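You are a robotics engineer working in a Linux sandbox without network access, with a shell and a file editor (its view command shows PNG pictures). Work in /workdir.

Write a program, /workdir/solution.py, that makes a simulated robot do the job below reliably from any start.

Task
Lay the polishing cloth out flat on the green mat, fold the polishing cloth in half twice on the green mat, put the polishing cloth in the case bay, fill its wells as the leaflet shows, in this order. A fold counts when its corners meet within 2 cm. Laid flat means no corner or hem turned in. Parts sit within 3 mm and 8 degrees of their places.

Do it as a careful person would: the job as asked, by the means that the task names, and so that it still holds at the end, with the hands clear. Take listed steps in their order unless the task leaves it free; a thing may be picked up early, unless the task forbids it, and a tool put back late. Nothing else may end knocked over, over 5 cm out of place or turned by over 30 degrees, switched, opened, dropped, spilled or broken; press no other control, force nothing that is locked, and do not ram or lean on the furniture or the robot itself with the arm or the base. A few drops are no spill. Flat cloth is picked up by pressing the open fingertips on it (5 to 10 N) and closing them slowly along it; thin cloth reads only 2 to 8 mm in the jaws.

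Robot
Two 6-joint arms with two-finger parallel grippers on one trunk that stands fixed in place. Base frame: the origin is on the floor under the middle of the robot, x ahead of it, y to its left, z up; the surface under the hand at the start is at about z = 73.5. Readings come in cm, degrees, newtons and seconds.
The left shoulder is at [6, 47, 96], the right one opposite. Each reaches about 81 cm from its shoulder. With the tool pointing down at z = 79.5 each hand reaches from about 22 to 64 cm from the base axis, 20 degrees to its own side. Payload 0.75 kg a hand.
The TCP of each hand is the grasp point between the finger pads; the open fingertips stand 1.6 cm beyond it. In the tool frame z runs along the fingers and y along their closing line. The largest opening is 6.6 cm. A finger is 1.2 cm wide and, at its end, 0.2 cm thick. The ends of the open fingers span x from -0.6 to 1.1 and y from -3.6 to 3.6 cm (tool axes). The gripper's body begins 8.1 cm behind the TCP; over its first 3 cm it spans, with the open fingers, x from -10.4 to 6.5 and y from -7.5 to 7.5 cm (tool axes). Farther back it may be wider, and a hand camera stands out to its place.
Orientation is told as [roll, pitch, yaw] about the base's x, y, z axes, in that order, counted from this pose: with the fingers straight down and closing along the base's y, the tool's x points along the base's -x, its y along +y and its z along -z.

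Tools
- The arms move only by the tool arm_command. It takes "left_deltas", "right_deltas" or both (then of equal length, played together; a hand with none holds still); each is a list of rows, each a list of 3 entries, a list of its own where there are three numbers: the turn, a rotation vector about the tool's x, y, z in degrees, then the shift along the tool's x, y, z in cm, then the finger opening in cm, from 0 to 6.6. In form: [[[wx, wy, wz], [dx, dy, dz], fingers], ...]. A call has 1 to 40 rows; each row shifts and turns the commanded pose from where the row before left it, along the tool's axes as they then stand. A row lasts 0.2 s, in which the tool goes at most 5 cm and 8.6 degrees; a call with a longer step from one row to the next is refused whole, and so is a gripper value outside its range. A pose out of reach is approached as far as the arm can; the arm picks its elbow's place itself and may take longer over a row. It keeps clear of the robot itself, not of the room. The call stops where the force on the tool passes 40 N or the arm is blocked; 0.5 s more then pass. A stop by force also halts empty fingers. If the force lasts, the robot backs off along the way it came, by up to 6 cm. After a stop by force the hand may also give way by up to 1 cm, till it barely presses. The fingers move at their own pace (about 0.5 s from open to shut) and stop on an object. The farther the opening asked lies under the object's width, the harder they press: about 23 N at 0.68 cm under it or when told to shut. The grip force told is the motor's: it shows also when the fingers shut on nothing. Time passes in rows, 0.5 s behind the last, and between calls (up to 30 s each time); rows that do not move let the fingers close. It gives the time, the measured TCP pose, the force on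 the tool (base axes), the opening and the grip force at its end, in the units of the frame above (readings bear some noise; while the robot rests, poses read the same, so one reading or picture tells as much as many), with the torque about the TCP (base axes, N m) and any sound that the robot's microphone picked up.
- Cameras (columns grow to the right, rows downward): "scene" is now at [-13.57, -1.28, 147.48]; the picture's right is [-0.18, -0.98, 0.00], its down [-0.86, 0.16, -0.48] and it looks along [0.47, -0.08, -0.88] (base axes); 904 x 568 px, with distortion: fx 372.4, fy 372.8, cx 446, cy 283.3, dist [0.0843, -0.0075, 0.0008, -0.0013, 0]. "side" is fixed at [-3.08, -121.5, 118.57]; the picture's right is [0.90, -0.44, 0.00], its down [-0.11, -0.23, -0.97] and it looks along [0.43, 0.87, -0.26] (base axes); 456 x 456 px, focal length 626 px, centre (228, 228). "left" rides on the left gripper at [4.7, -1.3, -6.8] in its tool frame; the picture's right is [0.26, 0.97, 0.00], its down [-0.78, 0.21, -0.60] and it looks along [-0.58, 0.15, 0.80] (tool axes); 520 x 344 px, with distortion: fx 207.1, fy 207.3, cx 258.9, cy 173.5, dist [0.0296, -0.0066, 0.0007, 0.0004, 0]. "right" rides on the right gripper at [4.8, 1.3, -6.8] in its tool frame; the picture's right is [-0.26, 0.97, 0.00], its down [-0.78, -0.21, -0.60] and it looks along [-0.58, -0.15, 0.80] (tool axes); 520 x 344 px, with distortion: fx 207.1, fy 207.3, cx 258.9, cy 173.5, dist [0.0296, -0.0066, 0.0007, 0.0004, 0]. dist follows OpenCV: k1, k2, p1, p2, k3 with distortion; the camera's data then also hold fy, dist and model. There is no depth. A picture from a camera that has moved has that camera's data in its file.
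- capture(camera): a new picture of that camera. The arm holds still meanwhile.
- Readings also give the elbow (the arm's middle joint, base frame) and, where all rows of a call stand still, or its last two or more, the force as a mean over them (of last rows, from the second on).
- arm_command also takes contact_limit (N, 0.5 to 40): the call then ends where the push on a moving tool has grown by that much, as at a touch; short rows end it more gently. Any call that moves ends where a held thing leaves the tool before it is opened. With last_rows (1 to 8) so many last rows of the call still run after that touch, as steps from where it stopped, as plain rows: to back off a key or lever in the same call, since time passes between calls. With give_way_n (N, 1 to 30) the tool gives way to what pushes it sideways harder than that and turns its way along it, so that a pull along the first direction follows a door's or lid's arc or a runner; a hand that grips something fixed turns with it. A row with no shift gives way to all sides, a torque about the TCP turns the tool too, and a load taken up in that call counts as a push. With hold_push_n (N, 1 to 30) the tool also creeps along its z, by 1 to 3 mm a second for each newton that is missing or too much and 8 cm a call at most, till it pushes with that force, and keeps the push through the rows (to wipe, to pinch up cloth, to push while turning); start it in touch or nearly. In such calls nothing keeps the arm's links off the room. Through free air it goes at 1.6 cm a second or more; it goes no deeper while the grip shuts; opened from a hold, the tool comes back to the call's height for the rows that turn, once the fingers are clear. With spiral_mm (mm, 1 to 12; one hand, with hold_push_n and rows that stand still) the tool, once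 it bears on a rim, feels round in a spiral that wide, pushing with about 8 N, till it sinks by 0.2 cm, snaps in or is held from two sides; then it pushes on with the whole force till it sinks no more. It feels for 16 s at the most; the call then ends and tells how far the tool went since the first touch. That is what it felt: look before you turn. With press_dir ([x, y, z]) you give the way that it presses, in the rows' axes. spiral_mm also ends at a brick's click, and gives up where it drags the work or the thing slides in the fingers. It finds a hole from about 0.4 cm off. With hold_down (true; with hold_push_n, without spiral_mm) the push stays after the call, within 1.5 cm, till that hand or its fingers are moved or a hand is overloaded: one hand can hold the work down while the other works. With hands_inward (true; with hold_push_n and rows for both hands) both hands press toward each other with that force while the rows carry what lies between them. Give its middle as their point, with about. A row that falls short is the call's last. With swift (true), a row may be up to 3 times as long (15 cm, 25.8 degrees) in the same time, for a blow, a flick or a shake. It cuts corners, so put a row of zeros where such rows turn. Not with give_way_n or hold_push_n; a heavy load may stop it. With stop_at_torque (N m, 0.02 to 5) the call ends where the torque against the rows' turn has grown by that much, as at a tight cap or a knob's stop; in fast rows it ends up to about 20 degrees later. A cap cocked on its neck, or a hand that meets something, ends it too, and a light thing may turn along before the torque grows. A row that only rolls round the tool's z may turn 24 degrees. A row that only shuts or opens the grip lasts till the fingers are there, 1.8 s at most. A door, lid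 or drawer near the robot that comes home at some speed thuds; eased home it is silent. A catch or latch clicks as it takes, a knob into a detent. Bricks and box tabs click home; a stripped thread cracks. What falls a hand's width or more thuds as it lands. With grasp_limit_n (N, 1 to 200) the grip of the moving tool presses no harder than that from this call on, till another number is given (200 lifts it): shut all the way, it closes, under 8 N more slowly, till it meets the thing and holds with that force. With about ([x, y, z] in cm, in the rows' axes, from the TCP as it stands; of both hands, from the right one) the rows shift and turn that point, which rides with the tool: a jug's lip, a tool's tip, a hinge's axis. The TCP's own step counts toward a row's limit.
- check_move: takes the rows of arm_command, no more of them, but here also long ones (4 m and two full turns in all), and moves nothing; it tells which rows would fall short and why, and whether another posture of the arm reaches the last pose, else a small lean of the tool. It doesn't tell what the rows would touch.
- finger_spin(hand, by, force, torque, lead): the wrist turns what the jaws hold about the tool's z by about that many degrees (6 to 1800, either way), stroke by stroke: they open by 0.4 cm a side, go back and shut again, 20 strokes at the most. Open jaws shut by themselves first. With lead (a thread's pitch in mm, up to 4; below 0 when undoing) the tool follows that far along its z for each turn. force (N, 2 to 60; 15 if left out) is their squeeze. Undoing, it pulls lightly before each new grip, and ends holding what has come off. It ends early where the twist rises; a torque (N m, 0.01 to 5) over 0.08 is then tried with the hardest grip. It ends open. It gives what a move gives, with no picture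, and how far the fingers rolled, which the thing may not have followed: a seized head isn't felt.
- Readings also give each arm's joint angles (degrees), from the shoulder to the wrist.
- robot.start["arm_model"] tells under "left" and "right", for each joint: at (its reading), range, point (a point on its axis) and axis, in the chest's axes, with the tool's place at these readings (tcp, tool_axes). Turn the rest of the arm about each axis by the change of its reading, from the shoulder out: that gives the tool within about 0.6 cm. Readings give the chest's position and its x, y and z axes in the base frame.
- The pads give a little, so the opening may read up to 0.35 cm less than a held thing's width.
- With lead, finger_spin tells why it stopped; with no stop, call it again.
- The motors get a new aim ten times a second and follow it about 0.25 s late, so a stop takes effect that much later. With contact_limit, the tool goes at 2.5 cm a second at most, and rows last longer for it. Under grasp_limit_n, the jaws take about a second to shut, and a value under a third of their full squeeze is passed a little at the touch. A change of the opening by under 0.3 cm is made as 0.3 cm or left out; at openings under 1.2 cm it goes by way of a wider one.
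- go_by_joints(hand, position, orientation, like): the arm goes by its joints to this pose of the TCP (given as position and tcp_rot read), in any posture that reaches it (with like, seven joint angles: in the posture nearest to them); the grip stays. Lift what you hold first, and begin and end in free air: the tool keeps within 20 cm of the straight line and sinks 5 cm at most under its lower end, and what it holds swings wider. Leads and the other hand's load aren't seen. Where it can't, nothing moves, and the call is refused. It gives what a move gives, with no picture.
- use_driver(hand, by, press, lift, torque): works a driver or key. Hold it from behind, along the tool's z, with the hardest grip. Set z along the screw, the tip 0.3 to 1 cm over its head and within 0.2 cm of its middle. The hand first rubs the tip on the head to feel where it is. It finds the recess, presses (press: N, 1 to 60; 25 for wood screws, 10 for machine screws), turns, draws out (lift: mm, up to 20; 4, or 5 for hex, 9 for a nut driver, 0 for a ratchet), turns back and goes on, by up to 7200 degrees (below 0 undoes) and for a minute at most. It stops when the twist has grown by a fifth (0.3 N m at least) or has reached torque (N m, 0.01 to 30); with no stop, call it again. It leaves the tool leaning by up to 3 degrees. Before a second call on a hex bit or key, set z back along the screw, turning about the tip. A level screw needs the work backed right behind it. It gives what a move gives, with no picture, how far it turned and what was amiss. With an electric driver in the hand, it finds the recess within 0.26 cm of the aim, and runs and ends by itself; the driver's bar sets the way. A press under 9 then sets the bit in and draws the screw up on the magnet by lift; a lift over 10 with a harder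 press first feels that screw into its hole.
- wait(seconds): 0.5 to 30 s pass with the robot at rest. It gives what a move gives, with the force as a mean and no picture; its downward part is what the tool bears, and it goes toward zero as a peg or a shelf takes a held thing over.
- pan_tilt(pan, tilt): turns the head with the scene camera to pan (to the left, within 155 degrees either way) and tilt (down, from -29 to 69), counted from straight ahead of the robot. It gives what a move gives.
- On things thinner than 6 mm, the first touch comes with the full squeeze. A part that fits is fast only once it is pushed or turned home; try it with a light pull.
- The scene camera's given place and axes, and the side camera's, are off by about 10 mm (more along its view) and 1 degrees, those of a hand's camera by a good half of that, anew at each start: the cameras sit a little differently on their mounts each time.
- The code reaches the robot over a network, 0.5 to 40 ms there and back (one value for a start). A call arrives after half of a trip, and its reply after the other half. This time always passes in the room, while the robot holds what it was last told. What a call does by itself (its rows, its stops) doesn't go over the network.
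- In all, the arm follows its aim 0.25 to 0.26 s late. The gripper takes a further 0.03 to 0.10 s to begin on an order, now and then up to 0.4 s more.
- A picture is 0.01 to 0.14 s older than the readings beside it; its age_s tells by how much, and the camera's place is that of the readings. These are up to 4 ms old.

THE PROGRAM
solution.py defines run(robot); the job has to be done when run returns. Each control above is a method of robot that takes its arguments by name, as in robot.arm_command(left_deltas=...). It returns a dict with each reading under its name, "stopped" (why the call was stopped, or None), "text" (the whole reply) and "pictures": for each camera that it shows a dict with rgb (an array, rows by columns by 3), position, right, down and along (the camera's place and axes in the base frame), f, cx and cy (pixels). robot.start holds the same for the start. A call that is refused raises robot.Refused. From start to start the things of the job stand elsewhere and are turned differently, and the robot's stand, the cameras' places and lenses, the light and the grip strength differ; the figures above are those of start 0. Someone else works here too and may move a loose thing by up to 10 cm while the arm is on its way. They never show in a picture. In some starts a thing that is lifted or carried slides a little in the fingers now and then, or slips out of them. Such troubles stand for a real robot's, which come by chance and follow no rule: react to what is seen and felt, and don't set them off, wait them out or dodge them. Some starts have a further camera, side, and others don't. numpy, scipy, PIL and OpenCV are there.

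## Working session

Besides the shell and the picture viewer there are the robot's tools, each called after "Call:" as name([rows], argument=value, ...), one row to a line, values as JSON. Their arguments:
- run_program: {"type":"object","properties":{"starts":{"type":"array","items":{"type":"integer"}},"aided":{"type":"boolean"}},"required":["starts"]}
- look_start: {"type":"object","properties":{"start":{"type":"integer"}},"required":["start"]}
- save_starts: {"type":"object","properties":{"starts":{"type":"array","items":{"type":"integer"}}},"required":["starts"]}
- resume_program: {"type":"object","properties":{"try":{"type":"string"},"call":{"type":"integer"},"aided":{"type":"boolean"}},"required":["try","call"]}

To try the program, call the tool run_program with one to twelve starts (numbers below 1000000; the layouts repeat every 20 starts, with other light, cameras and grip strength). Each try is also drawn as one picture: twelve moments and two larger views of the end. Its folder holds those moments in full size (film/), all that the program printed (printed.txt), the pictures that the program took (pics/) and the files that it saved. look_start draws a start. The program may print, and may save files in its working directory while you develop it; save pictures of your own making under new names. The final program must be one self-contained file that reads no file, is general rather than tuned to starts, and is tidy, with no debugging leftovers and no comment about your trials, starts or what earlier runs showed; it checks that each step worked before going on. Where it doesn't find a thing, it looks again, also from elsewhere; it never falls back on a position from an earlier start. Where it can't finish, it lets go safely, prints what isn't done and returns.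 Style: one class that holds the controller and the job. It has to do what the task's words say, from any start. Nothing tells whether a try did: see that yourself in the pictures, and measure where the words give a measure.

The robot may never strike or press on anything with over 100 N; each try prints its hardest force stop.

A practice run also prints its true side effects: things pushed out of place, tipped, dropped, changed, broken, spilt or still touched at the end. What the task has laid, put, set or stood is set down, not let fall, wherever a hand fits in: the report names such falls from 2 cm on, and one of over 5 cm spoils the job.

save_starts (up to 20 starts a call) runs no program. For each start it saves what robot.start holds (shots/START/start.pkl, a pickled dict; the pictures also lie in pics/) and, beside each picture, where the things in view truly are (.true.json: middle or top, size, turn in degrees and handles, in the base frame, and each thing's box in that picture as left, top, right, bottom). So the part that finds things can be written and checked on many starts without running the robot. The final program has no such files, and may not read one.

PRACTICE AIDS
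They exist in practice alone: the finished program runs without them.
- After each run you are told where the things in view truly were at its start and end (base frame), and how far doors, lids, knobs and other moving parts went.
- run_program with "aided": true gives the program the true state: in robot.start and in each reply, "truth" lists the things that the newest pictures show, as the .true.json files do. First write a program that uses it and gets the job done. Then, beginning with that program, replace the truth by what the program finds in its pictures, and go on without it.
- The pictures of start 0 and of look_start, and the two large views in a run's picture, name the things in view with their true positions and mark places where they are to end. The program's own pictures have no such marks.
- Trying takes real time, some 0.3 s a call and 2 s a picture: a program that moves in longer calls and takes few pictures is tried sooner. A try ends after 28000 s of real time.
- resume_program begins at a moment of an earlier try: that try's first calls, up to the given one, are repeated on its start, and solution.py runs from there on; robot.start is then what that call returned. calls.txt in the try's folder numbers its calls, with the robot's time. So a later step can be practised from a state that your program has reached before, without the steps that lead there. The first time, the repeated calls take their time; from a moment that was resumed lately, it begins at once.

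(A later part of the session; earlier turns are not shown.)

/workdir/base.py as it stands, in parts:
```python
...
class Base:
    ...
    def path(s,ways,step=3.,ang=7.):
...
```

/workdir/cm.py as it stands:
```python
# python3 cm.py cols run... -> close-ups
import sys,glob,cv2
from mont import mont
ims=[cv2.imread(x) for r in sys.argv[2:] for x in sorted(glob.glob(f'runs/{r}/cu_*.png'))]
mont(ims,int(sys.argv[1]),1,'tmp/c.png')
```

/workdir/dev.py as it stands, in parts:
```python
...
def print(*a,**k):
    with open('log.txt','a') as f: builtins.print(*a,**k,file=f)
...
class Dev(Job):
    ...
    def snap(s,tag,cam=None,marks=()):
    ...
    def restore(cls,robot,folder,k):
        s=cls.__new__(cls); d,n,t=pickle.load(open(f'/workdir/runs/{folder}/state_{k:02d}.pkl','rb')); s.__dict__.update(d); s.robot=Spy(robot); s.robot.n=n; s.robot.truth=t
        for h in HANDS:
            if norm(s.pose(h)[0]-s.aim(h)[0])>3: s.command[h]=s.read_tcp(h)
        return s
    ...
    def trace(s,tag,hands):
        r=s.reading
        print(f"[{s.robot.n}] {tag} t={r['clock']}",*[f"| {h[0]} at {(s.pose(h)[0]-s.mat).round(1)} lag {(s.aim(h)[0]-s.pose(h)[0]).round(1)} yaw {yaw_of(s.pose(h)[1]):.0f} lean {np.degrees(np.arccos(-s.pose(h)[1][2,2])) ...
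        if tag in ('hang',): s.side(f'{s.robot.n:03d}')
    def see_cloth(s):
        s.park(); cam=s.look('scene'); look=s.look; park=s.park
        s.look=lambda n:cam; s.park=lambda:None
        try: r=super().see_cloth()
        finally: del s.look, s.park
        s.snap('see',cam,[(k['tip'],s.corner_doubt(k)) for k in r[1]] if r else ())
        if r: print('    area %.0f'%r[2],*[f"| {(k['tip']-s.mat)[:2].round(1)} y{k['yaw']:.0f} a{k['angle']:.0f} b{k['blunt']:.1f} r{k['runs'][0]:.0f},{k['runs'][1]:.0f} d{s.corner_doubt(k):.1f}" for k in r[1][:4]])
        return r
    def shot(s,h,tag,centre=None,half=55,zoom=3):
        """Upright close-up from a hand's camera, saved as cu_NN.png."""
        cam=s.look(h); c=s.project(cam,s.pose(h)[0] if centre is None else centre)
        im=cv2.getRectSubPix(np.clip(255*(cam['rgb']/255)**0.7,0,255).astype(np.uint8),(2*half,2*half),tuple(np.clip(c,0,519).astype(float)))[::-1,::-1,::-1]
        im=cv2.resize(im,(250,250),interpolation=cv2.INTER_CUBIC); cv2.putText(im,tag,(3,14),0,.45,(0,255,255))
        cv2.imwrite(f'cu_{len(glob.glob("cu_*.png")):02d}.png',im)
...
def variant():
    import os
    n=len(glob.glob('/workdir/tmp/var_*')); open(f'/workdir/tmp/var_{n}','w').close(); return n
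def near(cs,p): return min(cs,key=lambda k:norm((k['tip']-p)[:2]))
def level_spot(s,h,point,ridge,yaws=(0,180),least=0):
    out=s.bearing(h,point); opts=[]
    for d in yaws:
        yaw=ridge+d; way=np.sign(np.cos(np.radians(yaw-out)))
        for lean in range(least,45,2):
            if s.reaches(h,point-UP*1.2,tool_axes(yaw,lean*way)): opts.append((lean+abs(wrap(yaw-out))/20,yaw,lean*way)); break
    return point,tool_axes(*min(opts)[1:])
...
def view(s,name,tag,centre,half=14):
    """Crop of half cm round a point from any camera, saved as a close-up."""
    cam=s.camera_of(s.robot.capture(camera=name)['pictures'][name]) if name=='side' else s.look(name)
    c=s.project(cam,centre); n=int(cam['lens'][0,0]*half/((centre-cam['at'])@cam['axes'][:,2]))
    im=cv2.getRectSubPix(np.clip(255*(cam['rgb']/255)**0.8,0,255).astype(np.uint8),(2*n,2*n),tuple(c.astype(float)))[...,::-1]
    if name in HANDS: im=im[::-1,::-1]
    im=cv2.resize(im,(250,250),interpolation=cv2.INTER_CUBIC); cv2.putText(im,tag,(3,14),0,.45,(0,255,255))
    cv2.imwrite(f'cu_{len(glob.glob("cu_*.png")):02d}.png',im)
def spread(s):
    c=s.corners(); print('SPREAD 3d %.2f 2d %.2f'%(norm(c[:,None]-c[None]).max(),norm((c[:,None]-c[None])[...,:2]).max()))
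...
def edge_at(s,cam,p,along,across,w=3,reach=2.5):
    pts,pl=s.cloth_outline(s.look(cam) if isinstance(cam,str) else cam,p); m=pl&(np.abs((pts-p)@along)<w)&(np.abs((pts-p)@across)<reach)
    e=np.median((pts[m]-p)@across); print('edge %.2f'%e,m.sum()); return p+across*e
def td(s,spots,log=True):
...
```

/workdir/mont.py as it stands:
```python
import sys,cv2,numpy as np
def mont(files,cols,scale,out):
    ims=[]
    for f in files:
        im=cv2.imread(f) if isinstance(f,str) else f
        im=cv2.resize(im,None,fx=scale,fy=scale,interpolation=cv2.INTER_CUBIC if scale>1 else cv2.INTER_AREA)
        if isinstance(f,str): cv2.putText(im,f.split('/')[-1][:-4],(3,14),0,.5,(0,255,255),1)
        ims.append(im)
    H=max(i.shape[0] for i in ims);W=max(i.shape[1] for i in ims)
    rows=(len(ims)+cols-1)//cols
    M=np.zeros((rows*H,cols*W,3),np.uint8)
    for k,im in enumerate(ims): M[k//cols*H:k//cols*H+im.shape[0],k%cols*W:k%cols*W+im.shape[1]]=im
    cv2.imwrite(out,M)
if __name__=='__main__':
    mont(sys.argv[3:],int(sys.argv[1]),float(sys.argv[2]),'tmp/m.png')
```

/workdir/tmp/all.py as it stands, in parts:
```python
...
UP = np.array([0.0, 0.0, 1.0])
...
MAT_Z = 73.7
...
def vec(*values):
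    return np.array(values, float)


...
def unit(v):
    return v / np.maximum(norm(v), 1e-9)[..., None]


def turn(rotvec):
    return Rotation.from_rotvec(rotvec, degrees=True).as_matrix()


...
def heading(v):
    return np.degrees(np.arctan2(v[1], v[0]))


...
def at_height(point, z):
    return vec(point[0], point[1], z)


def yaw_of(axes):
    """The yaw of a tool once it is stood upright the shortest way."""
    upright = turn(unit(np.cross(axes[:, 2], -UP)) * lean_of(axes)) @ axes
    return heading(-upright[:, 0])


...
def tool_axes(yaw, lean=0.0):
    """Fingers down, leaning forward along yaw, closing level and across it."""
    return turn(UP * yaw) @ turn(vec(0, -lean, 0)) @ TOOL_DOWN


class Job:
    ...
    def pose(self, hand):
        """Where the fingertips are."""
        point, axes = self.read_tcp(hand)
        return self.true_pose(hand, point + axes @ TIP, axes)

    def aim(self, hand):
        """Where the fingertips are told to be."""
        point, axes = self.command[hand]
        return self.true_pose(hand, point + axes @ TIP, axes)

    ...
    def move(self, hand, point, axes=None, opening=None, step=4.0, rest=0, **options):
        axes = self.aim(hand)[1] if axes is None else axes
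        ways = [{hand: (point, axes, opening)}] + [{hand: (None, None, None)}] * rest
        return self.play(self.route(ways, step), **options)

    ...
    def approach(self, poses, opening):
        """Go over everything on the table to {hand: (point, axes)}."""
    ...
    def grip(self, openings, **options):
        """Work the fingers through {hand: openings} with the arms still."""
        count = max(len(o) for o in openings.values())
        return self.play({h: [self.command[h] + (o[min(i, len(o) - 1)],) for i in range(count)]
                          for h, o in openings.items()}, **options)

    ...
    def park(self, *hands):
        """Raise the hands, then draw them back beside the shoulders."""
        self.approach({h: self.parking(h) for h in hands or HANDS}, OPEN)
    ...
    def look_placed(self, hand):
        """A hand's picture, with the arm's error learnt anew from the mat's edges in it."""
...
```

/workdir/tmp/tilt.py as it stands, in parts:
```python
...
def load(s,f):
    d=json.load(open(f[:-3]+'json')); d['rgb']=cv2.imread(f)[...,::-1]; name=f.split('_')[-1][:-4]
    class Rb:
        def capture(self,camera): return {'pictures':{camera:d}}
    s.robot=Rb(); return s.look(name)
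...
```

```bash
cd /workdir; cat runs/055_start0/solution.py; echo ------; cat runs/055_start0/log.txt; echo -----; cat runs/056_start0/log.txt; echo ----; cat runs/015_start0/solution.py; cat vv.sh v.sh tm.py; python3 -c "
import json;d=json.load(open('shots/0/pics/000_scene.true.json'));print(json.dumps(d)[:5000])"
```

```text
import sys; sys.path.insert(0,'/workdir')
from dev import *
from dev import print
def run(robot):
    s=Dev.restore(robot,'054_start0',13); v=variant(); h='right'
    o,cs,A=s.see_cloth(); ctr=at_height(o.mean(0),MAT_Z); T=lambda x,y:near(cs,ctr+vec(x,y,0))['tip']
    a,b=T(-7,7),T(-7,-7); along=unit(a-b); inw=np.cross(along,UP); m=(a+b)/2; yaw=heading(along)
    s.approach({h:(m+UP*7,tool_axes(yaw))},5.6)
    m=edge_at(s,s.look_placed(h),m,along,inw); p,R=s.level_spot(h,m+inw*1.4,yaw)
    s.approach({h:(p+UP*4.5,R)},5.6); td(s,{h:(p+UP*0.15,R)},False); s.trace('pressed',[h]); s.shot(h,'pressed',half=110)
    s.grip({h:[0,0]}); s.move(h,p+UP*2.5,R,0,step=0.8,rest=1); s.trace('up',[h]); s.shot(h,'up',half=110); s.snap('up'); spread(s)
    bay=s.on_mat(5.5,-31); Z=lambda q,z:at_height(q,MAT_Z+z)
    if v==0:
        s.carry([{h:(Z(p+inw*3,10),yaw,0)},{h:(Z(p+inw*7,17),yaw,0)}],2); s.snap('hung'); view(s,'side','hung',Z(p+inw*7,9),12); spread(s)
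        Q=bay-vec(6.5,0,0); n=vec(-1,0,0)
        print(s.carry([{h:(Z(s.on_mat(3,-10),20),90,20)},{h:(Z(Q-n*17,19),90,20)}],2)); s.robot.wait(seconds=1)
        print(s.carry([{h:(Z(Q-n*17,13),90,20)},{h:(Z(Q-n*11,8),90,20)},{h:(Z(Q-n*5,4),90,20)},{h:(Z(Q,1.5),90,10)}],2))
    else:
        c1=s.on_mat(4,-6); st=[]
        for f in np.linspace(0,1,7)[1:]:
            st.append({h:(Z(ctr+(c1-ctr)*f-toward(heading(inw)*(1-f)+90*f)*norm(p-ctr),2.0),yaw*(1-f)+180*f,0)})
        print(s.carry(st,1.5)); s.snap('turned'); spread(s); view(s,'side','turned',c1,12)
        Q=bay-vec(0,6.5,0)
        print(s.carry([{h:(Z(s.on_mat(5.5,-18),4.5),180,0)},{h:(Z(Q+vec(0,5,0),4.5),180,0)},{h:(Z(Q,1.8),180,0)}],1.5))
    s.trace('laid',[h]); s.snap('laid'); view(s,'side','laid',bay,12)
    s.grip({h:[1.5,3,3]}); s.move(h,s.aim(h)[0]+UP*7,step=1.5)
    s.park(); s.snap('end'); spread(s); view(s,'side','end',bay,12); view(s,'scene','end',bay,14)
------
[200] SNAP 14 see t=263.1 [[-2.0, 0.7, 0.4], [-2.6, 1.0, 0.3], [-2.3, 1.2, 0.7], [-2.2, -0.1, 0.1]] top 75.9 open 0.26
    area 224 | [-1.5  1.1] y-131 a93 b0.3 r16,16 d0.2 | [  0.1 -14.3] y141 a82 b0.6 r18,15 d0.9 | [-14.4 -14.4] y48 a102 b0.5 r14,15 d1.0 | [-16.7   0.1] y-38 a85 b0.7 r16,16 d1.1
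edge -0.62 30
[212] pressed t=274.8 | r at [-14.6  -7.    0.3] lag [-0.4 -0.2 -1. ] yaw 99 lean 0 F [-8.4, -12.0, 10.6] op 5.52 gf 0.0
[215] up t=282.3 | r at [-14.8  -7.6   1.2] lag [0.  0.5 1.4] yaw 99 lean 2 F [4.4, 8.1, -5.1] op 0.3 gf 22.6
[217] SNAP 15 up t=282.3 [[-2.5, 0.6, 0.5], [-4.1, -0.5, 1.0], [-5.1, 0.2, 1.1], [-2.3, -0.1, 0.1]] top 77.7 open 0.24
SPREAD 3d 2.99 2d 2.82
[219] SNAP 16 hung t=284.8 [[-10.3, -0.1, 1.8], [-7.8, -1.2, 3.2], [-8.2, 0.5, 5.2], [-11.6, -4.5, 1.2]] top 91.3 open 0.08
SPREAD 3d 6.18 2d 4.95
True
True
[223] laid t=294.5 | r at [ -0.1 -31.1   1.4] lag [-0.7  0.2  0.1] yaw 90 lean 10 F [9.3, 4.8, -2.9] op 0.32 gf 22.2
[224] SNAP 17 laid t=294.5 [[12.9, -23.6, 0.8], [11.9, -25.9, 1.7], [10.5, -24.2, 1.5], [11.2, -26.9, 0.4]] top 77.3 open 0.23
[229] SNAP 18 end t=302.4 [[12.9, -23.5, 0.7], [11.9, -25.8, 1.7], [10.5, -24.1, 1.4], [11.3, -26.9, 0.4]] top 77.3 open 0.23
SPREAD 3d 3.77 2d 3.76
-----
[200] SNAP 14 see t=263.1 [[-2.0, 0.7, 0.4], [-2.6, 1.0, 0.3], [-2.3, 1.2, 0.7], [-2.2, -0.1, 0.1]] top 75.9 open 0.26
    area 225 | [-1.5  1.1] y-131 a93 b0.3 r16,16 d0.2 | [-14.4 -14.4] y48 a102 b0.5 r14,15 d1.0 | [  0.1 -14.3] y141 a81 b0.6 r18,15 d1.0 | [-16.7   0.1] y-38 a85 b0.7 r16,16 d1.1
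edge -0.62 30
[211] pressed t=274.2 | r at [-14.7  -7.1   0.3] lag [-0.3 -0.1 -0.7] yaw 99 lean 0 F [-8.8, -12.6, 9.3] op 5.52 gf 0.0
[214] up t=277.7 | r at [-14.6  -7.5   1.4] lag [-0.2  0.4  1.2] yaw 99 lean 1 F [7.5, 11.0, -4.9] op 0.35 gf 22.6
[216] SNAP 15 up t=277.7 [[-2.5, 0.6, 0.5], [-4.0, 0.3, 0.9], [-5.3, 0.7, 1.2], [-2.4, -0.1, 0.1]] top 77.6 open 0.24
SPREAD 3d 3.20 2d 3.01
True
[218] SNAP 16 turned t=282.0 [[-2.4, -2.1, 0.7], [-2.0, -3.3, 1.3], [-2.1, -3.6, 1.8], [-5.1, -5.3, 0.1]] top 78.5 open 0.18
SPREAD 3d 4.23 2d 4.19
True
[220] laid t=286.5 | r at [  5.6 -36.4   1.1] lag [ 0.2 -1.   0.7] yaw -180 lean 1 F [13.7, 7.3, -3.7] op 0.35 gf 23.5
[221] SNAP 17 laid t=286.5 [[1.0, -21.5, 1.4], [0.5, -23.5, 1.2], [0.0, -24.6, 1.2], [-0.4, -22.8, 0.4]] top 77.4 open 0.22
[226] SNAP 18 end t=297.2 [[0.7, -21.5, 1.2], [0.3, -23.4, 1.1], [-0.2, -24.5, 1.1], [-0.5, -22.8, 0.3]] top 76.8 open 0.22
SPREAD 3d 3.13 2d 3.13
----
import sys; sys.path.insert(0,'/workdir')
from dev import *
from dev import print
def near(cs,p): return min(cs,key=lambda k:norm((k['tip']-p)[:2]))
def gap(s): return norm(s.pose('left')[0]-s.pose('right')[0])
def taut(s,x,y,z,span,way,least=25):
    log=[]
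    while span<33:
        s.carry([s.hem_stations(x,y,z,span,way,least)],1)
        log.append((span,round(gap(s),2),round(s.reading['right_ft_force'][1]-s.reading['left_ft_force'][1],1)))
        if span-gap(s)>2.0: break
        span+=0.7
    print('  taut',log)
    return gap(s)
def run(robot):
    s=Dev.restore(robot,'013_start0',3)
    y=np.clip(3,s.mat[1]-1.5,s.mat[1]+1.5)
    o,cs,A=s.see_cloth()
    if not s.take_corners({'right':near(cs,s.on_mat(-15,-15)),'left':near(cs,s.on_mat(-15,15))}): return
    if not s.hang(s.mat[0]+3,y,25,1): return
    span=taut(s,s.mat[0]+3,y,33,25.7,1)-0.2
    s.lay(s.mat[0]+15,s.mat[0]-15.5,y,span,1,12,4.6,32.5)
    o,cs,A=s.see_cloth()
    far={'right':near(cs,s.on_mat(15,-15))['tip'],'left':near(cs,s.on_mat(15,15))['tip']}
    if not s.take_corners({'right':near(cs,s.on_mat(-15,-15)),'left':near(cs,s.on_mat(-15,15))}): return
    st={h:s.pose(h)[0] for h in HANDS}
    y=(st['left'][1]+st['right'][1])/2; x=(st['left'][0]+st['right'][0])/2
    span=gap(s); print('span',span)
    D=far['left'][0]-(s.mat[0]+1)
    s.carry([s.hem_stations(x-3,y,5,span-0.3,1,10),s.hem_stations(x-D+1,y,7,span-0.3,1,20)],2)
    s.trace('drag',HANDS)
    cam=s.snap('dragged')
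    o=s.cloth_outline(cam); cs=s.corners_of(o)
    print(*[f"| {(k['tip']-s.mat)[:2].round(1)} y{k['yaw']:.0f} a{k['angle']:.0f} d{s.corner_doubt(k):.1f}" for k in cs])
    c=s.corners(); far={h:min(c,key=lambda p:norm(p-(far[h]-vec(D,0,0)))) for h in HANDS}
    xf=(far['left'][0]+far['right'][0])/2
    s.carry([s.hem_stations(xf-17,y,13.5,span-0.3,0,15),s.hem_stations(xf-13,y,13.5,span-0.3,0,15)],2)
    s.side('mid'); s.snap('mid')
    goal={h:at_height(far[h]+vec(-0.8,-SIDE[h]*0.8,0),MAT_Z+0.6) for h in HANDS}
    s.carry([{h:s.held_station(h,goal[h]+vec(-dx,0,dz),-SIDE[h]*110) for h in HANDS} for dx,dz in ((4,6),(0,2))],1.5)
    s.trace('over',HANDS); s.look('left'); s.look('right'); s.side('over')
    for i in range(3): s.steer({h:(goal[h]+UP*(2-i)*0.4,s.aim(h)[1]) for h in HANDS})
    s.trace('down',HANDS); s.look('left'); s.look('right')
    s.let_go(*HANDS); s.look('left'); s.look('right')
    s.see_cloth()
# vv.sh n topidx cols : logs and pictures of the last n runs
R=$(ls runs | tail -$1); for r in $R; do echo == $r; cut -c1-${4:-200} runs/$r/log.txt | grep -v '^    area' | tail -n +2; done
python3 tm.py 5 0.64 $(for r in $R; do echo $r:$2; done); python3 cm.py ${3:-6} $R; python3 -c "
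import cv2,numpy as np
a=cv2.imread('tmp/c.png');b=cv2.imread('tmp/m.png');w=max(a.shape[1],b.shape[1])
cv2.imwrite('tmp/m.png',np.vstack([np.pad(x,((0,0),(0,w-x.shape[1]),(0,0))) for x in (b,a)]))"
# v.sh run topidx : close-ups over top views
python3 tm.py 4 0.8 $1:$2; if ls runs/$1/cu_*.png >/dev/null 2>&1; then python3 cm.py ${3:-6} $1; python3 -c "
import cv2,numpy as np
a=cv2.imread('tmp/c.png');b=cv2.imread('tmp/m.png');w=max(a.shape[1],b.shape[1])
cv2.imwrite('tmp/m.png',np.vstack([np.pad(x,((0,0),(0,w-x.shape[1]),(0,0))) for x in (b,a)]))"; fi
# python3 tm.py cols scale run[:k,k..] ... -> top views cropped round the mat
import sys,glob,cv2
from mont import mont
ims=[]
for a in sys.argv[3:]:
    r,*k=a.split(':'); f=sorted(glob.glob(f'runs/{r}/top_*.png'))
    if k: f=[f[int(i)] for i in k[0].split(',') if -len(f)<=int(i)<len(f)]
    for x in f:
        im=cv2.imread(x)[15:385,220:690].copy(); cv2.putText(im,r.split('start')[1]+' '+x[-6:-4],(3,16),0,.6,(0,255,255),2); ims.append(im)
mont(ims,int(sys.argv[1]),float(sys.argv[2]),'tmp/m.png')
{"time_s": 0.0, "things": [{"name": "polishing cloth", "centre": [51.6, 38.3, 74.9], "corners": [[42.5, 30.1, 73.6], [57.3, 29.7, 73.9], [62.6, 35.6, 73.6], [50.4, 48.1, 72.9]], "top_z": 78.7, "own_corners": [[55.9, 45.3, 72.0], [48.5, 39.7, 73.6], [42.5, 30.1, 73.6], [62.6, 35.6, 73.6]], "lies_open": 0.27, "box": [190, 180, 284, 243]}, {"name": "green mat", "top": [51.0, 6.0, 73.7], "size": [37.0, 37.0], "yaw": -90.0}, {"name": "case bay", "top": [56.5, -25.0, 73.9], "size": [19.2, 19.2], "yaw": -90.0}, {"name": "lens spray", "centre": [32.7, -27.9, 77.9], "size": [2.8, 2.8, 8.8], "yaw": 76.0, "tilt": 0, "foot_top_z": [73.5, 82.3], "box": [513, 214, 531, 245]}, {"name": "dust blower", "centre": [41.3, -27.2, 77.9], "size": [3.8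, 3.6, 8.8], "yaw": -83.0, "tilt": 0, "foot_top_z": [73.5, 82.3], "box": [502, 187, 517, 216]}, {"name": "swab tube", "centre": [33.1, -17.2, 77.3], "size": [2.3, 2.3, 7.6], "yaw": -169.0, "tilt": 0, "foot_top_z": [73.5, 81.1], "box": [471, 222, 483, 249]}, {"name": "dusting brush", "centre": [42.0, -33.4, 77.1], "size": [2.0, 1.9, 7.2], "yaw": -109.0, "tilt": 0, "foot_top_z": [73.5, 80.7], "box": [526, 184, 540, 210]}, {"name": "grease pot", "centre": [41.3, -20.6, 75.3], "size": [3.7, 3.7, 3.6], "yaw": 159.0, "tilt": 0, "foot_top_z": [73.5, 77.1], "box": [475, 201, 490, 222]}, {"name": "colour filter", "centre": [36.6, -38.0, 75.1], "size": [3.2, 3.2, 3.2], "yaw": -121.0, "tilt": 0, "foot_top_z": [73.5, 76.7], "box": [548, 208, 565, 226]}, {"name": "colour filter", "centre": [49.2, -49.6, 75.1], "size": [3.2, 3.2, 3.2], "yaw": 172.0, "tilt": 0, "foot_top_z": [73.5, 76.7], "box": [576, 162, 593, 180]}, {"name": "optics care case", "centre": [56.5, -30.0, 74.7], "size": [30.0, 20.0, 2.4], "yaw": -90.0, "tilt": 0, "foot_top_z": [73.5, 75.9], "box": [441, 126, 572, 204]}, {"name": "narrow copper plate", "centre": [37.0, -49.5, 74.9], "size": [2.1, 4.6, 0.4], "yaw": -90.0, "tilt": 0, "foot_top_z": [74.7, 75.1], "box": [594, 200, 609, 217]}, {"name": "wide copper plate", "centre": [37.0, -54.5, 74.9], "size": [4.5, 4.6, 0.4], "yaw": -90.0, "tilt": 0, "foot_top_z": [74.7, 75.1], "box": [608, 197, 634, 214]}, {"name": "plate rest", "centre": [37.0, -58.5, 74.1], "size": [4.4, 21.6, 1.2], "yaw": 0.0, "tilt": 0, "foot_top_z": [73.5, 74.7], "box": [589, 192, 683, 220]}, {"name": "wide copper plate", "centre": [37.0, -61.3, 74.9], "size": [4.5, 4.6, 0.4], "yaw": -90.0, "tilt": 0, "foot_top_z": [74.7, 75.1], "box": [635, 192, 662, 210]}, {"name": "lower cell frame", "centre": [47.0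, -60.0, 74.1], "size": [12.4, 5.6, 1.2], "yaw": -90.0, "tilt": 0, "foot_top_z": [73.5, 74.7], "box": [597, 161, 654, 188]}]}
```

View /workdir/start0/pics/000_scene.png

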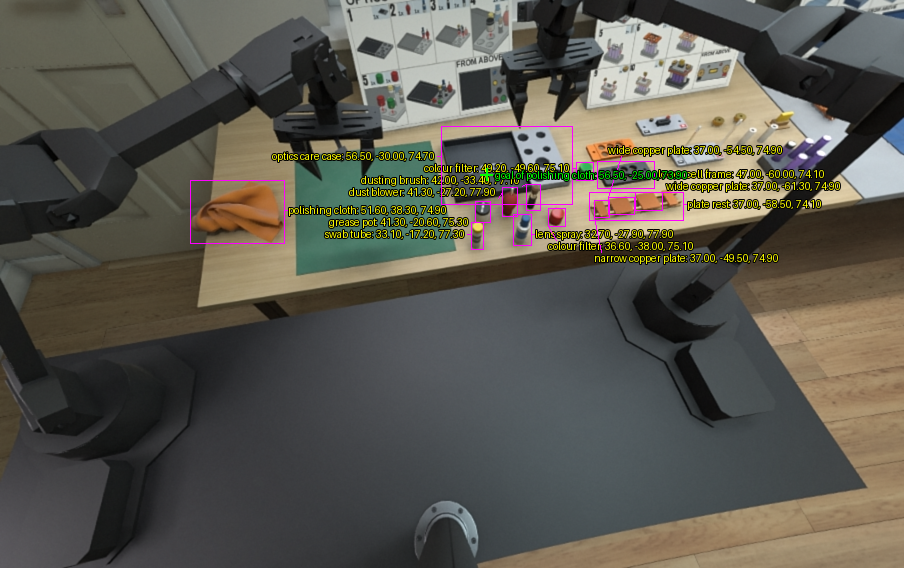

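```bash
cd /workdir; rm -f tmp/var_*; cat > solution.py <<'E'
import sys; sys.path.insert(0,'/workdir')
from dev import *
from dev import print
def run(robot):
    s=Dev.restore(robot,'054_start0',13); v=variant(); h='right'
    o,cs,A=s.see_cloth(); ctr=at_height(o.mean(0),MAT_Z); T=lambda x,y:near(cs,ctr+vec(x,y,0))['tip']
    a,b=T(-7,7),T(-7,-7); along=unit(a-b); inw=np.cross(along,UP); m=(a+b)/2; yaw=heading(along)
    s.approach({h:(m+UP*7,tool_axes(yaw))},5.6)
    m=edge_at(s,s.look_placed(h),m,along,inw)
    op,tilt,push,gap={0:(3.2,0,1.6,0.7),1:(2.6,0,0,0.6),2:(3.6,None,0,0),3:(4.0,33,2.2,0.7)}[v]
    if tilt is None: p,R=s.level_spot(h,m+inw*0.8,heading(inw))
    else:
        R=turn(np.cross(inw,UP)*tilt)@tool_axes(yaw); t=np.radians(tilt)
        p=at_height(m+inw*(op/2*np.cos(t)-gap),MAT_Z+0.15+op/2*np.sin(t))
    print(v,R[:,2],inw)
    s.approach({h:(p+UP*4.5,R)},op); td(s,{h:(p,R)},False); s.trace('pressed',[h]); s.shot(h,'pressed',half=110); view(s,'side','pressed',m,6)
    if push:
        p0=s.pose(h)[0]
        for i in range(8):
            left=push-(s.pose(h)[0]-p0)@inw
            if left<0.2: break
            s.move(h,s.aim(h)[0]+inw*min(1,max(left,0.4)),step=0.5)
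        s.trace('pushed',[h]); s.shot(h,'pushed',half=110)
        p=s.pose(h)[0]; s.move(h,at_height(p,s.aim(h)[0][2]))
    s.grip({h:[0,0]}); s.move(h,at_height(p,MAT_Z+3),R,0,step=0.8,rest=1); s.trace('up',[h]); s.shot(h,'up',half=110); view(s,'side','up',m,6); s.snap('up'); spread(s)
    s.move(h,at_height(p-inw*7,MAT_Z+4.5),tool_axes(yaw_of(R)),step=1); s.move(h,at_height(p-inw*9,MAT_Z+1.5),step=1)
    s.grip({h:[1.5,3,3]}); s.move(h,s.aim(h)[0]+UP*7,step=1.5)
    s.park(); s.snap('end'); spread(s); view(s,'side','end',m-inw*3,12)
E
```

```text
(no output)
```

Call:
resume_program(try="054_start0", call=198, aided=true)

```text
start 0: the program ran to its end; ended at 296 s after 32 calls; force stops 0; side effects: none; picture: runs/057_start0/film.png
truly, at the start (base frame, cm): polishing cloth middle [51.6, 38.3, 74.9], its own corners [[55.9, 45.3, 72.0], [48.5, 39.7, 73.6], [42.5, 30.1, 73.6], [62.6, 35.6, 73.6]], 27% lying open; green mat top [51.0, 6.0, 73.7], turned -90.0 degrees; case bay top [56.5, -25.0, 73.9], turned -90.0 degrees; lens spray middle [32.7, -27.9, 77.9], turned 76.0 degrees; dust blower middle [41.3, -27.2, 77.9], turned -83.0 degrees; swab tube middle [33.1, -17.2, 77.3], turned -169.0 degrees; dusting brush middle [42.0, -33.4, 77.1], turned -109.0 degrees; grease pot middle [41.3, -20.6, 75.3], turned 159.0 degrees; colour filter middle [36.6, -38.0, 75.1], turned -121.0 degrees; colour filter middle [49.2, -49.6, 75.1], turned 172.0 degrees; optics care case middle [56.5, -30.0, 74.7], turned -90.0 degrees; narrow copper plate middle [37.0, -49.5, 74.9], turned -90.0 degrees; wide copper plate middle [37.0, -54.5, 74.9], turned -90.0 degrees; plate rest middle [37.0, -58.5, 74.1], turned 0.0 degrees; wide copper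 plate middle [37.0, -61.3, 74.9], turned -90.0 degrees; lower cell frame middle [47.0, -60.0, 74.1], turned -90.0 degrees
truly, at the end (base frame, cm): polishing cloth middle [34.6, -1.8, 74.1], its own corners [[41.0, 5.5, 74.0], [41.0, 6.2, 74.0], [40.2, 6.7, 74.2], [40.9, 4.7, 73.8]], 26% lying open; green mat top [51.0, 6.0, 73.7], turned -90.0 degrees; case bay top [56.5, -25.0, 73.9], turned -90.0 degrees; lens spray middle [32.7, -27.9, 77.9], turned 76.0 degrees; dust blower middle [41.3, -27.2, 77.9], turned -83.0 degrees; swab tube middle [33.1, -17.2, 77.3], turned -169.0 degrees; dusting brush middle [42.0, -33.4, 77.1], turned -109.0 degrees; grease pot middle [41.3, -20.6, 75.3], turned 159.0 degrees; colour filter middle [36.6, -38.0, 75.1], turned -121.0 degrees; colour filter middle [49.2, -49.6, 75.1], turned 172.0 degrees; narrow copper plate middle [37.0, -49.5, 74.9], turned -90.0 degrees; wide copper plate middle [37.0, -54.5, 74.9], turned -90.0 degrees; plate rest middle [37.0, -58.5, 74.1], turned 0.0 degrees; wide copper plate middle [37.0, -61.3, 74.9], turned -90.0 degrees; narrow copper plate middle [37.0, -66.7, 74.9], turned -90.0 degrees; lower cell frame middle [47.0, -60.0, 74.1], turned -90.0 degrees
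```

Call:
resume_program(try="054_start0", call=198, aided=true)

```text
start 0: the program ran to its end; ended at 287 s after 26 calls; force stops 0; side effects: none; picture: runs/058_start0/film.png
truly, at the start (base frame, cm): polishing cloth middle [51.6, 38.3, 74.9], its own corners [[55.9, 45.3, 72.0], [48.5, 39.7, 73.6], [42.5, 30.1, 73.6], [62.6, 35.6, 73.6]], 27% lying open; green mat top [51.0, 6.0, 73.7], turned -90.0 degrees; case bay top [56.5, -25.0, 73.9], turned -90.0 degrees; lens spray middle [32.7, -27.9, 77.9], turned 76.0 degrees; dust blower middle [41.3, -27.2, 77.9], turned -83.0 degrees; swab tube middle [33.1, -17.2, 77.3], turned -169.0 degrees; dusting brush middle [42.0, -33.4, 77.1], turned -109.0 degrees; grease pot middle [41.3, -20.6, 75.3], turned 159.0 degrees; colour filter middle [36.6, -38.0, 75.1], turned -121.0 degrees; colour filter middle [49.2, -49.6, 75.1], turned 172.0 degrees; optics care case middle [56.5, -30.0, 74.7], turned -90.0 degrees; narrow copper plate middle [37.0, -49.5, 74.9], turned -90.0 degrees; wide copper plate middle [37.0, -54.5, 74.9], turned -90.0 degrees; plate rest middle [37.0, -58.5, 74.1], turned 0.0 degrees; wide copper plate middle [37.0, -61.3, 74.9], turned -90.0 degrees; lower cell frame middle [47.0, -60.0, 74.1], turned -90.0 degrees
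truly, at the end (base frame, cm): polishing cloth middle [33.9, -2.2, 74.0], its own corners [[40.0, 5.6, 74.1], [39.5, 5.9, 74.0], [39.4, 6.1, 74.6], [40.1, 4.8, 73.8]], 26% lying open; green mat top [51.0, 6.0, 73.7], turned -90.0 degrees; case bay top [56.5, -25.0, 73.9], turned -90.0 degrees; lens spray middle [32.7, -27.9, 77.9], turned 76.0 degrees; dust blower middle [41.3, -27.2, 77.9], turned -83.0 degrees; swab tube middle [33.1, -17.2, 77.3], turned -169.0 degrees; dusting brush middle [42.0, -33.4, 77.1], turned -109.0 degrees; grease pot middle [41.3, -20.6, 75.3], turned 159.0 degrees; colour filter middle [36.6, -38.0, 75.1], turned -121.0 degrees; colour filter middle [49.2, -49.6, 75.1], turned 172.0 degrees; narrow copper plate middle [37.0, -49.5, 74.9], turned -90.0 degrees; wide copper plate middle [37.0, -54.5, 74.9], turned -90.0 degrees; plate rest middle [37.0, -58.5, 74.1], turned 0.0 degrees; wide copper plate middle [37.0, -61.3, 74.9], turned -90.0 degrees; narrow copper plate middle [37.0, -66.7, 74.9], turned -90.0 degrees; lower cell frame middle [47.0, -60.0, 74.1], turned -90.0 degrees
```

Call:
resume_program(try="054_start0", call=198, aided=true)

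```text
start 0: the program ran to its end; ended at 295 s after 26 calls; force stops 0; side effects: none; picture: runs/059_start0/film.png
truly, at the start (base frame, cm): polishing cloth middle [51.6, 38.3, 74.9], its own corners [[55.9, 45.3, 72.0], [48.5, 39.7, 73.6], [42.5, 30.1, 73.6], [62.6, 35.6, 73.6]], 27% lying open; green mat top [51.0, 6.0, 73.7], turned -90.0 degrees; case bay top [56.5, -25.0, 73.9], turned -90.0 degrees; lens spray middle [32.7, -27.9, 77.9], turned 76.0 degrees; dust blower middle [41.3, -27.2, 77.9], turned -83.0 degrees; swab tube middle [33.1, -17.2, 77.3], turned -169.0 degrees; dusting brush middle [42.0, -33.4, 77.1], turned -109.0 degrees; grease pot middle [41.3, -20.6, 75.3], turned 159.0 degrees; colour filter middle [36.6, -38.0, 75.1], turned -121.0 degrees; colour filter middle [49.2, -49.6, 75.1], turned 172.0 degrees; optics care case middle [56.5, -30.0, 74.7], turned -90.0 degrees; narrow copper plate middle [37.0, -49.5, 74.9], turned -90.0 degrees; wide copper plate middle [37.0, -54.5, 74.9], turned -90.0 degrees; plate rest middle [37.0, -58.5, 74.1], turned 0.0 degrees; wide copper plate middle [37.0, -61.3, 74.9], turned -90.0 degrees; lower cell frame middle [47.0, -60.0, 74.1], turned -90.0 degrees
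truly, at the end (base frame, cm): polishing cloth middle [42.3, -0.7, 74.1], its own corners [[49.0, 6.6, 74.1], [48.5, 7.0, 74.0], [48.3, 7.2, 74.5], [48.8, 5.9, 73.8]], 26% lying open; green mat top [51.0, 6.0, 73.7], turned -90.0 degrees; case bay top [56.5, -25.0, 73.9], turned -90.0 degrees; lens spray middle [32.7, -27.9, 77.9], turned 76.0 degrees; dust blower middle [41.3, -27.2, 77.9], turned -83.0 degrees; swab tube middle [33.1, -17.2, 77.3], turned -169.0 degrees; dusting brush middle [42.0, -33.4, 77.1], turned -109.0 degrees; grease pot middle [41.3, -20.6, 75.3], turned 159.0 degrees; colour filter middle [36.6, -38.0, 75.1], turned -121.0 degrees; colour filter middle [49.2, -49.6, 75.1], turned 172.0 degrees; narrow copper plate middle [37.0, -49.5, 74.9], turned -90.0 degrees; wide copper plate middle [37.0, -54.5, 74.9], turned -90.0 degrees; plate rest middle [37.0, -58.5, 74.1], turned 0.0 degrees; wide copper plate middle [37.0, -61.3, 74.9], turned -90.0 degrees; narrow copper plate middle [37.0, -66.7, 74.9], turned -90.0 degrees; lower cell frame middle [47.0, -60.0, 74.1], turned -90.0 degrees
```

Call:
resume_program(try="054_start0", call=198, aided=true)

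```text
start 0: the program ran to its end; ended at 292 s after 32 calls; force stops 0; side effects: none; picture: runs/060_start0/film.png
truly, at the start (base frame, cm): polishing cloth middle [51.6, 38.3, 74.9], its own corners [[55.9, 45.3, 72.0], [48.5, 39.7, 73.6], [42.5, 30.1, 73.6], [62.6, 35.6, 73.6]], 27% lying open; green mat top [51.0, 6.0, 73.7], turned -90.0 degrees; case bay top [56.5, -25.0, 73.9], turned -90.0 degrees; lens spray middle [32.7, -27.9, 77.9], turned 76.0 degrees; dust blower middle [41.3, -27.2, 77.9], turned -83.0 degrees; swab tube middle [33.1, -17.2, 77.3], turned -169.0 degrees; dusting brush middle [42.0, -33.4, 77.1], turned -109.0 degrees; grease pot middle [41.3, -20.6, 75.3], turned 159.0 degrees; colour filter middle [36.6, -38.0, 75.1], turned -121.0 degrees; colour filter middle [49.2, -49.6, 75.1], turned 172.0 degrees; optics care case middle [56.5, -30.0, 74.7], turned -90.0 degrees; narrow copper plate middle [37.0, -49.5, 74.9], turned -90.0 degrees; wide copper plate middle [37.0, -54.5, 74.9], turned -90.0 degrees; plate rest middle [37.0, -58.5, 74.1], turned 0.0 degrees; wide copper plate middle [37.0, -61.3, 74.9], turned -90.0 degrees; lower cell frame middle [47.0, -60.0, 74.1], turned -90.0 degrees
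truly, at the end (base frame, cm): polishing cloth middle [34.1, -1.3, 74.1], its own corners [[40.9, 6.0, 74.2], [40.4, 6.4, 74.1], [39.2, 6.9, 74.4], [40.8, 5.3, 73.8]], 26% lying open; green mat top [51.0, 6.0, 73.7], turned -90.0 degrees; case bay top [56.5, -25.0, 73.9], turned -90.0 degrees; lens spray middle [32.7, -27.9, 77.9], turned 76.0 degrees; dust blower middle [41.3, -27.2, 77.9], turned -83.0 degrees; swab tube middle [33.1, -17.2, 77.3], turned -169.0 degrees; dusting brush middle [42.0, -33.4, 77.1], turned -109.0 degrees; grease pot middle [41.3, -20.6, 75.3], turned 159.0 degrees; colour filter middle [36.6, -38.0, 75.1], turned -121.0 degrees; colour filter middle [49.2, -49.6, 75.1], turned 172.0 degrees; narrow copper plate middle [37.0, -49.5, 74.9], turned -90.0 degrees; wide copper plate middle [37.0, -54.5, 74.9], turned -90.0 degrees; plate rest middle [37.0, -58.5, 74.1], turned 0.0 degrees; wide copper plate middle [37.0, -61.3, 74.9], turned -90.0 degrees; narrow copper plate middle [37.0, -66.7, 74.9], turned -90.0 degrees; lower cell frame middle [47.0, -60.0, 74.1], turned -90.0 degrees
```

```bash
cd /workdir; sh vv.sh 4 -1 6 150
```

```text
== 057_start0
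edge -0.62 31
0 [ 0.  0. -1.] [ 0.99  0.16 -0.  ]
[211] pressed t=274.6 | r at [-15.   -6.9   0.3] lag [-0.4 -0.4 -1. ] yaw 99 lean 1 F [-2.8, -3.9, 10.5] op 3.1 gf 0.1
[216] pushed t=277.6 | r at [-13.6  -6.    0.3] lag [ 0.7 -1.  -1.1] yaw 99 lean 0 F [-12.0, -12.3, 11.5] op 3.07 gf 0.2
[220] up t=285.9 | r at [-13.5  -6.4   1.7] lag [-0.1  0.3  1.3] yaw 99 lean 1 F [9.2, 15.8, -5.6] op 0.3 gf 23.5
[223] SNAP 15 up t=285.9 [[-2.1, 0.7, 0.2], [-2.0, 1.4, 0.3], [-2.7, 1.9, 0.5], [-2.3, -0.1, 0.1]] top 78.4 open 0.24
SPREAD 3d 2.08 2d 2.04
[229] SNAP 16 end t=295.9 [[-10.0, -0.5, 0.3], [-10.0, 0.2, 0.3], [-10.8, 0.7, 0.5], [-10.1, -1.3, 0.1]] top 75.6 open 0.26
SPREAD 3d 2.16 2d 2.12
== 058_start0
edge -0.62 30
1 [ 0.  0. -1.] [ 0.99  0.16 -0.  ]
[210] pressed t=273.6 | r at [-15.4  -7.1   0.3] lag [-0.3 -0.2 -0.9] yaw 99 lean 0 F [-5.7, -9.7, 10.5] op 2.53 gf 0.1
[214] up t=276.5 | r at [-15.7  -7.7   1.5] lag [0.2 0.5 1.5] yaw 99 lean 2 F [0.1, -0.4, -5.6] op 0.19 gf 22.3
[217] SNAP 15 up t=276.5 [[-3.0, 0.5, 0.4], [-3.6, 0.9, 0.3], [-3.8, 1.1, 0.9], [-3.0, -0.2, 0.1]] top 76.2 open 0.24
SPREAD 3d 1.72 2d 1.53
[223] SNAP 16 end t=286.8 [[-11.0, -0.4, 0.4], [-11.5, -0.1, 0.3], [-11.6, 0.1, 0.9], [-10.9, -1.2, 0.1]] top 75.6 open 0.26
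SPREAD 3d 1.68 2d 1.48
== 059_start0
edge -0.62 31
2 [ 0.  0. -1.] [ 0.99  0.16 -0.  ]
[210] pressed t=276.6 | r at [-15.4  -7.1   0.4] lag [-0.3 -0.4 -1. ] yaw 9 lean 0 F [-8.5, -11.5, 11.7] op 3.55 gf 0.1
  [214] STOP stopped in row 6 (right hand): the held thing left the tool; the commanded pose is now the measured one
[214] up t=284.6 | r at [-15.4  -7.6   1.6] lag [0. 0. 0.] yaw 9 lean 2 F [0.4, 2.6, -0.9] op 0.0 gf 4.9
[217] SNAP 15 up t=284.6 [[-2.0, 0.6, 0.4], [-2.5, 1.0, 0.3], [-2.7, 1.2, 0.8], [-2.2, -0.1, 0.1]] top 75.7 open 0.26
SPREAD 3d 1.56 2d 1.39
[223] SNAP 16 end t=294.9 [[-2.0, 0.6, 0.4], [-2.5, 1.0, 0.3], [-2.7, 1.2, 0.8], [-2.2, -0.1, 0.1]] top 75.7 open 0.26
SPREAD 3d 1.56 2d 1.39
== 060_start0
edge -0.62 30
3 [ 0.54  0.09 -0.84] [ 0.99  0.16 -0.  ]
[210] pressed t=274.3 | r at [-15.2  -7.    1.5] lag [-0.4  0.2 -0.6] yaw 99 lean 33 F [-7.3, -14.5, 13.6] op 3.94 gf 0.0
[216] pushed t=278.5 | r at [-13.2  -5.4   1.5] lag [ 1.2 -1.  -0.7] yaw 100 lean 33 F [-9.1, -11.3, 7.2] op 3.98 gf 0.0
[220] up t=281.8 | r at [-13.1  -5.5   1.9] lag [-0.1  0.1  1.1] yaw 99 lean 33 F [3.9, 12.5, -7.3] op 0.35 gf 23.2
[223] SNAP 15 up t=281.8 [[-1.9, 0.6, 0.4], [-2.3, 1.0, 0.3], [-2.9, 1.3, 0.8], [-2.1, -0.1, 0.1]] top 77.8 open 0.24
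SPREAD 3d 1.76 2d 1.61
[229] SNAP 16 end t=291.6 [[-10.1, 0.0, 0.5], [-10.6, 0.4, 0.4], [-11.8, 0.9, 0.7], [-10.2, -0.7, 0.1]] top 76.0 open 0.26
SPREAD 3d 2.34 2d 2.26
```

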